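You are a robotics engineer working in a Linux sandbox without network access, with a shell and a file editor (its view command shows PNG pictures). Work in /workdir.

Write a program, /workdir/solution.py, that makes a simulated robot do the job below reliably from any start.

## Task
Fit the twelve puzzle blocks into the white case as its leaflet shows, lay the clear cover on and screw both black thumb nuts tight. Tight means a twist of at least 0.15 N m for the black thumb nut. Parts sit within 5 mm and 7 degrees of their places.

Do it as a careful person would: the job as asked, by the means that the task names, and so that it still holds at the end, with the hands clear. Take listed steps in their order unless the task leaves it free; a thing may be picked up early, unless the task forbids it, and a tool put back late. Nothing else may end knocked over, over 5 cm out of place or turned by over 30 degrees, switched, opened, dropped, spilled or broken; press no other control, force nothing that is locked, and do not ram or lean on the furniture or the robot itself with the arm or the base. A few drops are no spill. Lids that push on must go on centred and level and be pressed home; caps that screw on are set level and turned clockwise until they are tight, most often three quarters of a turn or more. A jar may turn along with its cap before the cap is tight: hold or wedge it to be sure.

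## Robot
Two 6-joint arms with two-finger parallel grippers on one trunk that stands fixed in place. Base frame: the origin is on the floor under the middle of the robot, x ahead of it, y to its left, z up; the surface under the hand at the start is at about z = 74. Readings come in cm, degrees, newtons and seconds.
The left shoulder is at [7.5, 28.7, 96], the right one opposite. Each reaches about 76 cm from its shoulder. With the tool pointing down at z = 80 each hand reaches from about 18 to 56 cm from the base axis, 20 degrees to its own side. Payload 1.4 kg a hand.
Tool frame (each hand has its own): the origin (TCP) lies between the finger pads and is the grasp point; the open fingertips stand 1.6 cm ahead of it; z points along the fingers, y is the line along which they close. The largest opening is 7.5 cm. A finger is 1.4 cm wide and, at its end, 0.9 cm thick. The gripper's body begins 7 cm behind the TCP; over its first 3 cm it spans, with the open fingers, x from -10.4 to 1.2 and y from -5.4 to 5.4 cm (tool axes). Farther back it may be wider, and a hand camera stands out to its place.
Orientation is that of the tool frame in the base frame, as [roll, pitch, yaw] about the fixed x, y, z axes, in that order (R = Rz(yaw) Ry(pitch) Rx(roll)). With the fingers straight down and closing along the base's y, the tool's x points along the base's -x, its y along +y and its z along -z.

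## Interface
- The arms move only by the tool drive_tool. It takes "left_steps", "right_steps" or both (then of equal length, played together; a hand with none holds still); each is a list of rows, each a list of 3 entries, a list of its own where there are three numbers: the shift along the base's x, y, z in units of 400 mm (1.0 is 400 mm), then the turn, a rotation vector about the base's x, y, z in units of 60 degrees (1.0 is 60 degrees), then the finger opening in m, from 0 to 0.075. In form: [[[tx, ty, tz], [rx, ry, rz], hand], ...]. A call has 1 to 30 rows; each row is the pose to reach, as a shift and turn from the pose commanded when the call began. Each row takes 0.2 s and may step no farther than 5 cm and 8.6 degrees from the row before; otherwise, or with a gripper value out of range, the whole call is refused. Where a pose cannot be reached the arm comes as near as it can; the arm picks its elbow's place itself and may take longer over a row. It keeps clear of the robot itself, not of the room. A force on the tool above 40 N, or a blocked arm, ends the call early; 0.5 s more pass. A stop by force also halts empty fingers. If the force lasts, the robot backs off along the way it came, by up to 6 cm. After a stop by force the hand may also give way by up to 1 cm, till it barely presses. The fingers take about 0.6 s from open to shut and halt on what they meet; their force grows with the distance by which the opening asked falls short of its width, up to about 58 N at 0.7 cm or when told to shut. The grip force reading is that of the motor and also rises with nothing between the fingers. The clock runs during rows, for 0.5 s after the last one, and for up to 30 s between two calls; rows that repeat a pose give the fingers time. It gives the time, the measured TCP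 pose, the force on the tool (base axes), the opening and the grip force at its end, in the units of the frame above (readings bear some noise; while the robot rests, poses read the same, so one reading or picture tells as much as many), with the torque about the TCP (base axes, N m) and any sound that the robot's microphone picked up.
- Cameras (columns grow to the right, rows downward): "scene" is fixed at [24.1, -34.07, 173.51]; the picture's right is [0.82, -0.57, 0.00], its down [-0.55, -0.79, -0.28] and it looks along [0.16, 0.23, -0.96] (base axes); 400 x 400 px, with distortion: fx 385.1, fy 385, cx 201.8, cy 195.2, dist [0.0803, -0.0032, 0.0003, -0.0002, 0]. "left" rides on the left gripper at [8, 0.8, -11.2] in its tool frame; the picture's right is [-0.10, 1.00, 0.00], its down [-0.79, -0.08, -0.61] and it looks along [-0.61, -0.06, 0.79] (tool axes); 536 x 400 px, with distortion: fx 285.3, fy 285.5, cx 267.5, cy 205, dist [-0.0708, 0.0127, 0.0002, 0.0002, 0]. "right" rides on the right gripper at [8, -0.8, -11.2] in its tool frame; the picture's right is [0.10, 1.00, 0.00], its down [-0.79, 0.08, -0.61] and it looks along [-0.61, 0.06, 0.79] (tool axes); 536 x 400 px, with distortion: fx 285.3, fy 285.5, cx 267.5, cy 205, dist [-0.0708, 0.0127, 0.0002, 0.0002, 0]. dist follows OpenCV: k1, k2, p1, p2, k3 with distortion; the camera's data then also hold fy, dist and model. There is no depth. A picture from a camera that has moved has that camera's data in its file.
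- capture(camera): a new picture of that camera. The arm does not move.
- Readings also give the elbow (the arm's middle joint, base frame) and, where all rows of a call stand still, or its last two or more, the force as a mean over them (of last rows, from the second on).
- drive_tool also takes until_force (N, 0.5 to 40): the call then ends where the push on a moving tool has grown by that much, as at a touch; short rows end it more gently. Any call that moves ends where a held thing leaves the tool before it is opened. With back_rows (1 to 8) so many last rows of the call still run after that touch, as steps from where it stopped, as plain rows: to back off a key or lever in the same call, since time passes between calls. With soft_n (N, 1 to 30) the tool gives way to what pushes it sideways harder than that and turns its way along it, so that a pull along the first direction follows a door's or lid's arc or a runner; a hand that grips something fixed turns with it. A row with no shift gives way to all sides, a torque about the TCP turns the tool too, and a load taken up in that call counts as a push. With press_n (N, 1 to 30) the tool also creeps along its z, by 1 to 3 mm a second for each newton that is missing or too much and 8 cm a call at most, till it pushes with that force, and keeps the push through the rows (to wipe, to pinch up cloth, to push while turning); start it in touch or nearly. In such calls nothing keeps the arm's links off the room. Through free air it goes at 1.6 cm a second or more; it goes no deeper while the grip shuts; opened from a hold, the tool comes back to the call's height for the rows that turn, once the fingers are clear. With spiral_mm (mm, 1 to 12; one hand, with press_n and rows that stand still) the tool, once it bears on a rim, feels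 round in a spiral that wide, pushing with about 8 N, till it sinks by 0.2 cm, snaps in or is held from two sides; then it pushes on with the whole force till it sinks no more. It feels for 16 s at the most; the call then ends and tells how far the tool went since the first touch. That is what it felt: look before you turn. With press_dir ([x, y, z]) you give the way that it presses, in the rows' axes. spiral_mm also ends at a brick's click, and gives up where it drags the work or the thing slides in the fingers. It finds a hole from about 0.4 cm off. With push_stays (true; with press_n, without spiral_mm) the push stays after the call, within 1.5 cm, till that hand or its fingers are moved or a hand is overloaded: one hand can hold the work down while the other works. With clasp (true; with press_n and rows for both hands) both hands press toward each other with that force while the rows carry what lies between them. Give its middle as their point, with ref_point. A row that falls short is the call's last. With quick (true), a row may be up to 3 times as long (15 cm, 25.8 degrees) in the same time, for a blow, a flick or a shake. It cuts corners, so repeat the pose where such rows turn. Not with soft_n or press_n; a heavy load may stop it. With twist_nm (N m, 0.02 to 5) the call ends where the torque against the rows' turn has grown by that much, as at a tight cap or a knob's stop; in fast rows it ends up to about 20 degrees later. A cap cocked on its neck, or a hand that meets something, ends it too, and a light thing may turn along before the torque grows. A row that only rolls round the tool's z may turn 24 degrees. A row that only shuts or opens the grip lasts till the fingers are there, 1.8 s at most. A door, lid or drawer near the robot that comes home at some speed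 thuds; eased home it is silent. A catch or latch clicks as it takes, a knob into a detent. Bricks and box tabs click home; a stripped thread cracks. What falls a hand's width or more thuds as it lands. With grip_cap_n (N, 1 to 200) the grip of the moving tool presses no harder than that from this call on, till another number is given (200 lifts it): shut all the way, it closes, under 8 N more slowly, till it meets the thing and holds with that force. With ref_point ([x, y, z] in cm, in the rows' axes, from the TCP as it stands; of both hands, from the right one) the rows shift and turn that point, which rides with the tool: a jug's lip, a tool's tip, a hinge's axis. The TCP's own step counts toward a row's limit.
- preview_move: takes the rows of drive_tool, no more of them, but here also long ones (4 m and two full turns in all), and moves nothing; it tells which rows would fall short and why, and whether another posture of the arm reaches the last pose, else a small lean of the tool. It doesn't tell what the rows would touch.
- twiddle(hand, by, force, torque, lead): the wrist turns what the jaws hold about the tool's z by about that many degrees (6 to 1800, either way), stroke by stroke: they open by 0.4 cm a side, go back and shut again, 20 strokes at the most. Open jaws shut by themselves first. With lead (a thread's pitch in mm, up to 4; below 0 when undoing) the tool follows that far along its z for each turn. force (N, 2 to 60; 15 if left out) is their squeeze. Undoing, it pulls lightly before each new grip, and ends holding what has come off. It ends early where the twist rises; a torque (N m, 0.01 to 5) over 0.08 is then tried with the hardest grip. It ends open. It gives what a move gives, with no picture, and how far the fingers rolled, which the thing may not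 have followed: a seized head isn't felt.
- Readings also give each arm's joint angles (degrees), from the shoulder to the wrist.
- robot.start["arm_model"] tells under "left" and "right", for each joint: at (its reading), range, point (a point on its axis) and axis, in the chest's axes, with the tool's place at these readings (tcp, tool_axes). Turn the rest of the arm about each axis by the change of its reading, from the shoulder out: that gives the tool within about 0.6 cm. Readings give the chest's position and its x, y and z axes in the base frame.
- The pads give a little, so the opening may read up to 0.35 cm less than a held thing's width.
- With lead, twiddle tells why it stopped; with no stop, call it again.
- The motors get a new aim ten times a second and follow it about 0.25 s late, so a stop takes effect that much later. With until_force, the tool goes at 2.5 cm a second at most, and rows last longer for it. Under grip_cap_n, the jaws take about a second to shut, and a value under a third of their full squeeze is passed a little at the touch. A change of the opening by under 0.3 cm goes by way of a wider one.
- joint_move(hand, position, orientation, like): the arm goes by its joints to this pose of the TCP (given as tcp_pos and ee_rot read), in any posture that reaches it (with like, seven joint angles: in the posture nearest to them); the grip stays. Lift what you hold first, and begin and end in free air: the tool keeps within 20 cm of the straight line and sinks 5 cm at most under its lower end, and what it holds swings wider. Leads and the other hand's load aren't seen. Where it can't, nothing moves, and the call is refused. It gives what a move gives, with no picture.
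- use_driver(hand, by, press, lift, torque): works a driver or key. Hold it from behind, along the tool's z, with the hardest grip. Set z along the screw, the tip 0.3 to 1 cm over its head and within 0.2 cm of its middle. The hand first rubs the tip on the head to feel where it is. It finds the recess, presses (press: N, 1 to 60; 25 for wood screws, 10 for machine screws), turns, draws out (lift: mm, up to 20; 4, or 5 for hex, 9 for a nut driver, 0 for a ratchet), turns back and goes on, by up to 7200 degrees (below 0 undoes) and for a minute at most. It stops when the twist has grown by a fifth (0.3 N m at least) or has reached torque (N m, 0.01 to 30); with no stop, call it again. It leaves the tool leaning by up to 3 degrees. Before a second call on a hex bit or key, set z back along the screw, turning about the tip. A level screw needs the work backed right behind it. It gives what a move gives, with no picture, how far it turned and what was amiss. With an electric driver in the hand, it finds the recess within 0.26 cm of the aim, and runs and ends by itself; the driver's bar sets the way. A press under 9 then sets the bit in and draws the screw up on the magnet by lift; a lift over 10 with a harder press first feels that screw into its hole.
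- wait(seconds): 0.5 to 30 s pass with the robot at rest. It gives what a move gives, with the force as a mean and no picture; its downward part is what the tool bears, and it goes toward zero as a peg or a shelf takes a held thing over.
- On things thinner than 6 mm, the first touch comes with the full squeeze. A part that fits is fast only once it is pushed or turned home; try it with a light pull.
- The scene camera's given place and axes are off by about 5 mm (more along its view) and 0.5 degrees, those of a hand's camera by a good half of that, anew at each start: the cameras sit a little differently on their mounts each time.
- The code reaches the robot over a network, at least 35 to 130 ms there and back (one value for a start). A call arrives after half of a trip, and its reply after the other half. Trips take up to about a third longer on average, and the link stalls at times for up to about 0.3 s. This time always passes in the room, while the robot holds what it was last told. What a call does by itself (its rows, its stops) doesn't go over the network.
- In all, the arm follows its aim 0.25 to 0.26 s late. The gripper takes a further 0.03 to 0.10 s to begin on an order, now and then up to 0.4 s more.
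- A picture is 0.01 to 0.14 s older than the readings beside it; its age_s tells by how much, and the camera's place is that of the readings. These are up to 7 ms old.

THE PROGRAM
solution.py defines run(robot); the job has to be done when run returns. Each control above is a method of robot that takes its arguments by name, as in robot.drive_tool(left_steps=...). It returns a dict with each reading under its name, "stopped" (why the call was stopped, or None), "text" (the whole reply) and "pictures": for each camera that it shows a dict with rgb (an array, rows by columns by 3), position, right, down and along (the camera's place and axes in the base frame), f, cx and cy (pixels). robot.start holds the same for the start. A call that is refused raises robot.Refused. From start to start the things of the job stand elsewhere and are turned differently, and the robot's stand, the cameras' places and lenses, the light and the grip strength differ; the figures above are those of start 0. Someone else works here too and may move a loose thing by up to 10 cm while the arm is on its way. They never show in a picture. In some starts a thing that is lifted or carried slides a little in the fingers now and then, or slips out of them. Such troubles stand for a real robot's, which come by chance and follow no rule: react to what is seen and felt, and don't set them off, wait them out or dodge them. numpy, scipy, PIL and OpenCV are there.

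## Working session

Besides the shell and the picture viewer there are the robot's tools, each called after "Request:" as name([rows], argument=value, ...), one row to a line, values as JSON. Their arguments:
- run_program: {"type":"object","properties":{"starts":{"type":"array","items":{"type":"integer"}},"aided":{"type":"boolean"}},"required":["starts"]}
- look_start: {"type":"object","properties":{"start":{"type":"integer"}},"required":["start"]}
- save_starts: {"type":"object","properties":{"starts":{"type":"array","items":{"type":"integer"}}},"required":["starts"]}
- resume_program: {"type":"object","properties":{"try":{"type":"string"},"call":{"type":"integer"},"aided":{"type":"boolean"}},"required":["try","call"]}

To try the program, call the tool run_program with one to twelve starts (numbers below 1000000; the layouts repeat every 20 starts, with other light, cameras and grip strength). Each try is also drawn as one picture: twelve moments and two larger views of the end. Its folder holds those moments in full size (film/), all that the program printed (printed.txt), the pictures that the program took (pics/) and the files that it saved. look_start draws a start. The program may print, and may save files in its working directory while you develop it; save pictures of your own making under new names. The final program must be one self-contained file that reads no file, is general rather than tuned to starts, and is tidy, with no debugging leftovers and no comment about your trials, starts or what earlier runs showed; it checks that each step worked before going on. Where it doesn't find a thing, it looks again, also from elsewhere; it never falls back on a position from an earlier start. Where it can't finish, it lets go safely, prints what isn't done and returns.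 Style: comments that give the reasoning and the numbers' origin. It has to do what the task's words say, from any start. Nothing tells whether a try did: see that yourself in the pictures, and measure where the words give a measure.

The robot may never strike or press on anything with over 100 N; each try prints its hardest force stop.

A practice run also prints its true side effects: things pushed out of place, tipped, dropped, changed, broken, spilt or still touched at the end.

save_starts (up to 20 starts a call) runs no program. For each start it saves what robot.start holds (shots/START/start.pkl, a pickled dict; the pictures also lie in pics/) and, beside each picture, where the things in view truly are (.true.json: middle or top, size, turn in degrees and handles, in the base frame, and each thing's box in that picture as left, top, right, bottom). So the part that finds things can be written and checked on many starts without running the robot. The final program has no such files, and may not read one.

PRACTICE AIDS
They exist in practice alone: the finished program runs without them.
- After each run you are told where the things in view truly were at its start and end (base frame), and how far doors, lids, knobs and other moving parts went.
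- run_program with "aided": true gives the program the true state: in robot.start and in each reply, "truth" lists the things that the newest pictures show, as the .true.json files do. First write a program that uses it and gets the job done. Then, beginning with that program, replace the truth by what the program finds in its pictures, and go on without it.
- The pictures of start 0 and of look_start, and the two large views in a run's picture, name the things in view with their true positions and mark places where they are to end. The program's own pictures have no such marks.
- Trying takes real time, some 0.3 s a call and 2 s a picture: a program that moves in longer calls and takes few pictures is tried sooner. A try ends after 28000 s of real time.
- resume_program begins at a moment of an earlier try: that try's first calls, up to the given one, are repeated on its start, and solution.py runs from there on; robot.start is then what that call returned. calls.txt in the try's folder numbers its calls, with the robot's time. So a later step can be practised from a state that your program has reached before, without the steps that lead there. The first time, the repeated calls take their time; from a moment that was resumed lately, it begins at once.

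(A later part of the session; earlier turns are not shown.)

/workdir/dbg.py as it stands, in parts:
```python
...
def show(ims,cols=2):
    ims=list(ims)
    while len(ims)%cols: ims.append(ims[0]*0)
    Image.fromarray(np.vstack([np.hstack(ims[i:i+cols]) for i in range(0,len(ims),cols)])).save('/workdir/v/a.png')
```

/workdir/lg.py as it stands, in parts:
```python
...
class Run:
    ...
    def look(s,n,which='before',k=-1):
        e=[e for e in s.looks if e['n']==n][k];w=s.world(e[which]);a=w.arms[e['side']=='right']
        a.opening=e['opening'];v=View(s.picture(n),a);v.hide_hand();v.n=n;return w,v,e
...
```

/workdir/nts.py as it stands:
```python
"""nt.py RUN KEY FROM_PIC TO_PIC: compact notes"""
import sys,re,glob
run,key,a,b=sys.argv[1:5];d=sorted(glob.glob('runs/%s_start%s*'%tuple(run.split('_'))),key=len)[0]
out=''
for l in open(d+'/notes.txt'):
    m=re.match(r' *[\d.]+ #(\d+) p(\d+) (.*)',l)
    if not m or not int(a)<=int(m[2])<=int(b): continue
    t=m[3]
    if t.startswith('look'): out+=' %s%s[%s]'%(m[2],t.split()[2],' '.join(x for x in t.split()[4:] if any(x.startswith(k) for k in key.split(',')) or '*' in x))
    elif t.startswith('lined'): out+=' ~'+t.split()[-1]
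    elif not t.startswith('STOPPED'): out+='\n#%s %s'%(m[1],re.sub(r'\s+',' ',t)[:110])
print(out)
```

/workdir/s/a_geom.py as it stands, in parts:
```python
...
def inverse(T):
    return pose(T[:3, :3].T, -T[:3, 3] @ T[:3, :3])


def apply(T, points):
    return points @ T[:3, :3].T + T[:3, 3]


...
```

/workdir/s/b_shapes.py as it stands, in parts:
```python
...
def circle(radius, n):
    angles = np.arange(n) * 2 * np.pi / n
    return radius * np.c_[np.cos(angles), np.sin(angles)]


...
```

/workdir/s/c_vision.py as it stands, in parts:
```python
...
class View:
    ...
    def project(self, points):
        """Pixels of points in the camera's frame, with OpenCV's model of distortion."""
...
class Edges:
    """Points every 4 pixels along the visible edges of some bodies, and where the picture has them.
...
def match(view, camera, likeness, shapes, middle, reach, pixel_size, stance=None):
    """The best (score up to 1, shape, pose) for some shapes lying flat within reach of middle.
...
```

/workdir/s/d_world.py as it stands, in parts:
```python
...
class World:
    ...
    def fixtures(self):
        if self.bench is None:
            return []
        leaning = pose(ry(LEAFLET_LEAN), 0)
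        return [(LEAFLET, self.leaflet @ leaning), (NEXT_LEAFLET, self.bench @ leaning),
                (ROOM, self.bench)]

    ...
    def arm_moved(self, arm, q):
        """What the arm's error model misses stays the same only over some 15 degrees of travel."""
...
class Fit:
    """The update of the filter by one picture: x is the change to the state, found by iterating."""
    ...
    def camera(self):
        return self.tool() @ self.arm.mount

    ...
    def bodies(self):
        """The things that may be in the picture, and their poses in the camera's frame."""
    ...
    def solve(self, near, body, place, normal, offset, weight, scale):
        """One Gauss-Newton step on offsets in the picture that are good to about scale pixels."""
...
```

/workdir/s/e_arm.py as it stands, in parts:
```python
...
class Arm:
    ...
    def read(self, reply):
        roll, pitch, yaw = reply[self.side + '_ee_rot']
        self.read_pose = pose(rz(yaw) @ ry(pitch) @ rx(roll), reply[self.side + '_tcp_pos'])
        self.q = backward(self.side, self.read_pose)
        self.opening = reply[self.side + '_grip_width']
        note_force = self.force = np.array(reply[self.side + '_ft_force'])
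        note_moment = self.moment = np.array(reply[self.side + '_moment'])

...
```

View /workdir/v/a.png

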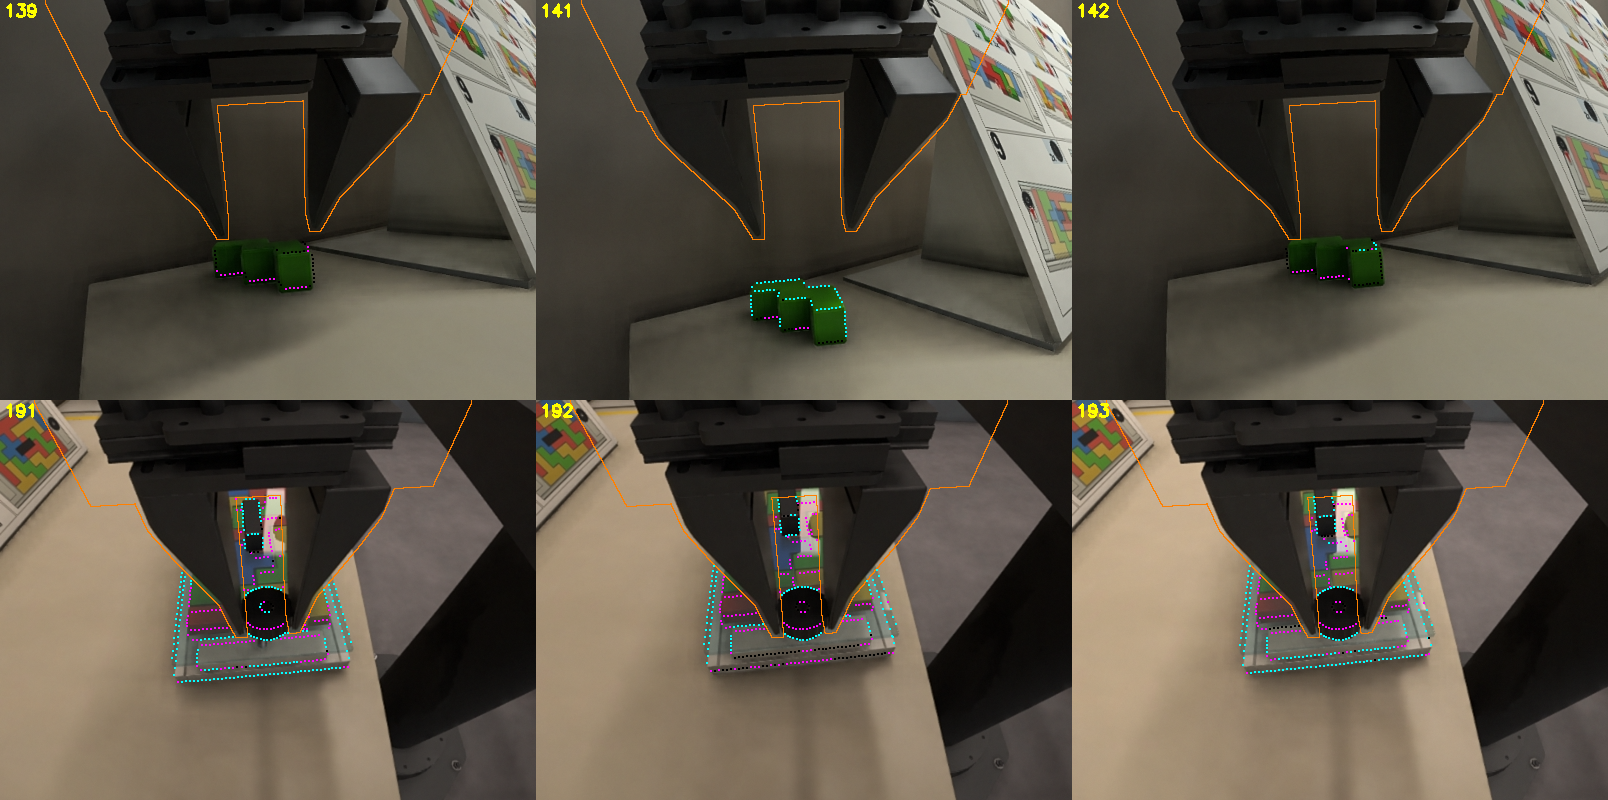

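```bash
cd /workdir; export OMP_NUM_THREADS=1; cat > t39.py <<'E'
import re,glob,collections
low=[];cs=[]
for d in sorted(glob.glob('runs/027*')+glob.glob('runs/030*')):
    L=open(d+'/notes.txt').read().split('\n');cur=None;phase=''
    for l in L:
        m=re.match(r' *[\d.]+ #(\d+) p(\d+) (.*)',l)
        if not m: continue
        t=m[3]
        if t.startswith(('MOVE','RIGHT')): cur=t.split()[1][:2];phase='approach';head=t
        elif t.startswith('gripped'): phase='held'
        elif t.startswith(('PLACED','TROUBLE','dragged')): cur=None;phase=''
        elif t.startswith('TURN'): cur=None;phase='turn'
        elif t.startswith('look'):
            for x in t.split()[4:]:
                k=re.match(r'(\w+)([:*])(\d+)/(\d+)',x)
                if not k: continue
                if k[1]==cur: low.append((int(k[3]),d[5:].replace('start',''),int(m[2]),phase,x,head.split('tilt')[-1][:3]))
                if k[1]=='ca' and phase in('held','turn') and int(k[4])>60: cs.append((int(k[3]),d[5:].replace('start',''),int(m[2]),phase,cur,x))
low.sort();print(len(low));print([x[1:] for x in low if x[0]<72])
cs.sort();print(len(cs),[sum(x[0]<t for x in cs) for t in (60,65,70,75,80)]);print([x[1:] for x in cs if x[0]<70])
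E
python3 t39.py
```

```text
3922
[('030_91', 113, 'approach', 'Z:0/51', ' 0 '), ('030_81', 139, 'approach', 'W:46/41', ' 52'), ('030_81', 142, 'approach', 'W:48/41', ' 52'), ('030_95', 34, 'held', 'I:53/13', 'RIG'), ('030_95', 31, 'approach', 'I:54/72', 'RIG'), ('030_95', 32, 'approach', 'I:56/87', 'RIG'), ('027_64', 46, 'held', 'P:61/49', ' 0 '), ('030_86', 81, 'held', 'L:62/40', ' 0 '), ('027_75', 238, 'held', 'co:64/34', ' 0 '), ('030_81', 146, 'approach', 'W:64/34', ' 52'), ('030_86', 160, 'held', 'W:64/39', ' 12'), ('030_86', 150, 'approach', 'W:67/87', ' 48'), ('030_87', 129, 'held', 'W:67/56', ' -1'), ('030_81', 141, 'approach', 'W:68/61', ' 52'), ('030_86', 151, 'approach', 'W:68/87', ' 48'), ('030_81', 147, 'approach', 'W:70/34', ' 52'), ('030_86', 149, 'approach', 'W:70/85', ' 48'), ('030_93', 79, 'held', 'L:70/60', ' 32'), ('027_79', 45, 'approach', 'V:71/52', ' -1'), ('027_79', 192, 'held', 'fi:71/28', ' 32'), ('027_79', 193, 'held', 'fi:71/28', ' 32'), ('030_81', 150, 'held', 'W:71/38', ' 52'), ('030_86', 143, 'held', 'N:71/39', ' 0 '), ('030_95', 171, 'held', 'N:71/35', ' 0 '), ('030_98', 30, 'held', 'P:71/46', ' 0 ')]
3243 [6, 11, 28, 64, 163]
[('027_76', 131, 'held', 'U', 'ca:55/63'), ('027_45', 212, 'turn', None, 'ca:56/82'), ('027_45', 213, 'turn', None, 'ca:56/79'), ('030_90', 192, 'held', 'fi', 'ca:56/148'), ('027_45', 214, 'turn', None, 'ca:58/78'), ('027_45', 215, 'turn', None, 'ca:59/77'), ('030_90', 205, 'held', 'fi', 'ca:62/148'), ('027_45', 211, 'turn', None, 'ca:63/86'), ('027_75', 263, 'held', 'se', 'ca:63/68'), ('027_76', 107, 'held', 'F', 'ca:63/63'), ('030_90', 204, 'held', 'fi', 'ca:64/145'), ('030_85', 213, 'held', 'se', 'ca:65/187'), ('030_91', 120, 'held', 'Z', 'ca:65/67'), ('027_74', 160, 'held', 'se', 'ca:66/112'), ('027_75', 259, 'held',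 'se', 'ca:66/81'), ('030_81', 178, 'held', 'se', 'ca:66/112'), ('027_72', 135, 'held', 'W', 'ca:67/135'), ('027_75', 262, 'held', 'se', 'ca:67/79'), ('030_90', 178, 'turn', None, 'ca:67/112'), ('027_74', 158, 'held', 'se', 'ca:68/119'), ('030_81', 177, 'held', 'se', 'ca:68/116'), ('030_85', 219, 'held', 'se', 'ca:68/83'), ('030_86', 222, 'turn', None, 'ca:68/100'), ('030_80', 169, 'held', 'fi', 'ca:69/76'), ('030_81', 175, 'held', 'se', 'ca:69/118'), ('030_85', 224, 'turn', None, 'ca:69/112'), ('030_86', 223, 'turn', None, 'ca:69/88'), ('030_86', 235, 'turn', None, 'ca:69/82')]
```

```bash
cd /workdir; export OMP_NUM_THREADS=1; python3 nts.py 030_95 I 14 42; cat dbg.py; python3 - <<'E'
from lg import *
def note(*a): pass
ims=[]
for name,n in ('030_81',139),('030_81',142),('030_86',150),('030_86',81),('030_86',160),('027_64',46):
    r=Run(name);w,v,e=r.look(n);w.arm_moved(v.arm,v.q);f=Fit(w,v)
    near=None
    for reach in 8,5,3,2:
        near=f.bodies();camera=f.camera()
        ed=Edges(v,[(t.shape,T) for t,T in near.items()],[(s,inverse(camera)@T) for s,T in w.fixtures()[:2]],camera[2,:3],reach)
        res=f.solve(near,ed.body,ed.place,ed.normal,ed.offset,ed.weight,reach)
    S=5;im=cv2.resize((255*(v.rgb/255)**.6).astype(np.uint8),None,fx=S,fy=S,interpolation=cv2.INTER_CUBIC)
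    for p,wt,rs,tl in zip(ed.pixel,ed.weight,res,ed.telling):
        cv2.circle(im,tuple(((p+.5)*S).astype(int)),3,(128,128,128) if not tl else (255,0,255) if wt==0 else (0,255,255) if abs(rs)<1.5 else (255,255,255),-1)
    u=(v.project(apply(inverse(v.arm.mount),np.array([0,0,2.5])))*S).astype(int)
    im=im[max(0,u[1]-250):u[1]+250,u[0]-350:u[0]+350][::-1,::-1];ims.append(cv2.resize(np.ascontiguousarray(im),(532,380)))
show(ims,3)
E
```

```text
 14l[P*100/22] 14r[] 14l[I:100/10] 14r[] 14l[] 14r[] 14l[] 14r[] 14l[] 14r[] 14l[I:100/14] 14r[] 15l[I:100/36] 16r[L*85/35]
#37 MOVE I left w 0 yaw 2 tilt 48 drag [-6.99 -0.32 -0. ] 17l[I:90/103] 18l[I:90/105] ~1.96 19l[I:89/104] ~0.68
#45 down [ 3.12 -0.01 5.86]
#46 dragged [7.83 0.31 5.32] [ 1.4 -0.5 1.4] 20l[I:87/108] 21l[I:100/48] 22l[I:100/47] 23l[I:100/56]
#54 stances [(18, 6693), (18, 6693), (85, 6925), (85, 6925), (94, 6933), (94, 6933), (2, 7032), (2, 7032)]
#54 fallen I [65.4 31.32 74.09] lean 2 [-0.03 0.03] 7084.0 7602.0
#54 MOVE I left w 0 yaw 1 tilt 48 drag [-3.5 -0.08 -0. ] 24l[I:89/98] 25l[I:100/89] ~3.45 26l[I:100/81] ~0.94
#61 down [ 2.82 -0.29 4.67]
#62 dragged [7.4 0.03 3.97] [0.8 1.6 1. ] 27l[I:81/69] 28l[I:100/34] 29l[I:100/35] 30l[I:100/33]
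#70 stances [(22, 5617), (22, 5617), (87, 5773), (87, 5773), (84, 5790), (84, 5790), (1, 5793), (1, 5793)]
#70 fallen I [61.64 31.65 74.78] lean 84 [ 0.93 -0.34] 5815.0 6569.0
#70 RIGHT I 84 ('left', -12) 31l[I:54/72] 32l[I:56/87] ~0.55
#75 down [ 0.24 -0.64 -0.52]
#76 gripped 1.39 33l[I:92/81] 34l[I:53/13] 35l[I:100/75] 36l[I:100/52] 37l[I:100/50] 38l[I:100/24]
#92 stances [(11, 6458), (11, 6458), (87, 6684), (87, 6684), (95, 6761), (95, 6761), (0, 6796), (0, 6796)]
#92 fallen I [55.4 25.37 74.01] lean 0 [0. 0.] 6826.0 7224.0
#92 MOVE I left w 1.5 yaw 270 tilt 12 None 39l[I:100/65] 40l[I:100/41] ~1.17
#97 down [ 0.92 -0.19 -0.18]
#98 gripped 1.38 41l[I:100/36] 42l[I:100/35]
from PIL import Image
np.set_printoptions(precision=2,suppress=True,linewidth=200)
LAST={}
_commit=Fit.commit
def commit(s):
    LAST['txt']=' '.join('%s%s%d/%d'%(t.name[:2],'*' if t in s.fresh else ':',a*100,n) for t,(a,n) in getattr(s,'support',{}).items())
    s.view.camera=s.camera();s.view.near=s.bodies();_commit(s)
Fit.commit=commit
def draw(view,scale=2,near=None):
    im=cv2.resize(view.rgb,None,fx=scale,fy=scale,interpolation=cv2.INTER_CUBIC)
    m=cv2.resize(np.uint8(view.label==HAND),None,fx=scale,fy=scale,interpolation=cv2.INTER_NEAREST);im[cv2.dilate(m,np.ones((3,3)))>m]=(255,128,0)
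    near=near or view.near
    if near:
      e=Edges(view,[(t.shape,T) for t,T in near.items()],[],view.camera[2,:3],2)
      if len(e.body):
        for u,ww,dd in zip(e.pixel,e.weight,e.offset):
            x,y=np.round((u+.5)*scale-.5).astype(int);im[y:y+2,x:x+2]=(255,0,255) if ww==0 else (0,255,255) if abs(dd)<.8 else (0,0,0)
    return im[::-1,::-1]
def show(ims,cols=2):
    ims=list(ims)
    while len(ims)%cols: ims.append(ims[0]*0)
    Image.fromarray(np.vstack([np.hstack(ims[i:i+cols]) for i in range(0,len(ims),cols)])).save('/workdir/v/a.png')
```

View /workdir/v/a.png

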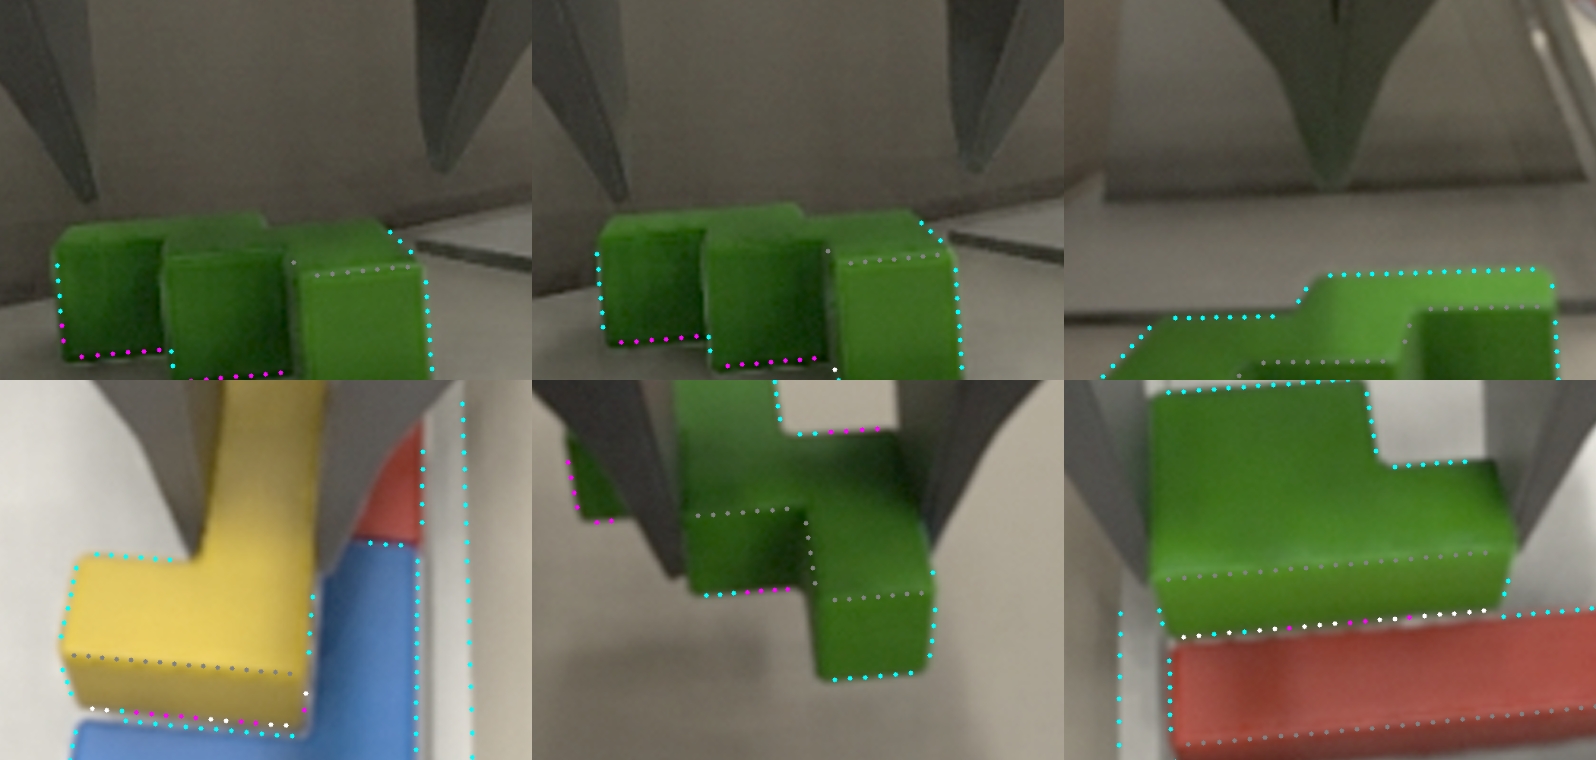

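```bash
cd /workdir; ls; cat build.sh; wc -l s/*; diff -r s s_bak11 && echo same
```

```text
__pycache__
an1.py
an10.py
an11.py
an12.py
an13.py
an14.py
an2.py
an3.py
an4.py
an5.py
an5b.py
an6.py
an7.py
an8.py
an9.py
bench.pkl
build.sh
dbg.py
dev.py
ed.py
fing.pkl
lg.py
mkstate.py
mock.py
mont.py
nts.py
pics
runs
s
s_bak0
s_bak1
s_bak10
s_bak11
s_bak2
s_bak3
s_bak4
s_bak5
s_bak6
s_bak7
s_bak8
s_bak9
shots
solution.py
src
start0
t1.py
t10.py
t11.py
t12.py
t13.py
t14.py
t15.py
t16.py
t17.py
t18.py
t19.py
t1b.py
t2.py
t20.py
t21.py
t22.py
t23.py
t24.py
t25.py
t26.py
t27.py
t28.py
t29.py
t3.py
t30.py
t31.py
t32.py
t33.py
t34.py
t35.py
t36.py
t37.py
t38.py
t39.py
t3b.py
t4.py
t5.py
t6.py
t7.py
t8.py
t9.py
tape.pkl
tr.py
v
x
#!/bin/bash
# build.sh [experiment.py...]: solution.py = parts + wrapper + experiments; without arguments the final file
cd /workdir
if [ -n "$1" ]; then cat s/?_*.py dev.py "$@" > solution.py
else cat s/?_*.py | grep -vE '^\s*(note\(|note_|dump\()' | sed -e :a -e '/^\n*$/{$d;N;ba' -e '}' > solution.py; fi
python3 -m py_compile solution.py && wc -l solution.py
   171 s/a_geom.py
   219 s/b_shapes.py
   389 s/c_vision.py
   452 s/d_world.py
   179 s/e_arm.py
   429 s/f_plan.py
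   348 s/g_job.py
   230 s/h_job.py
  2417 total
same
```

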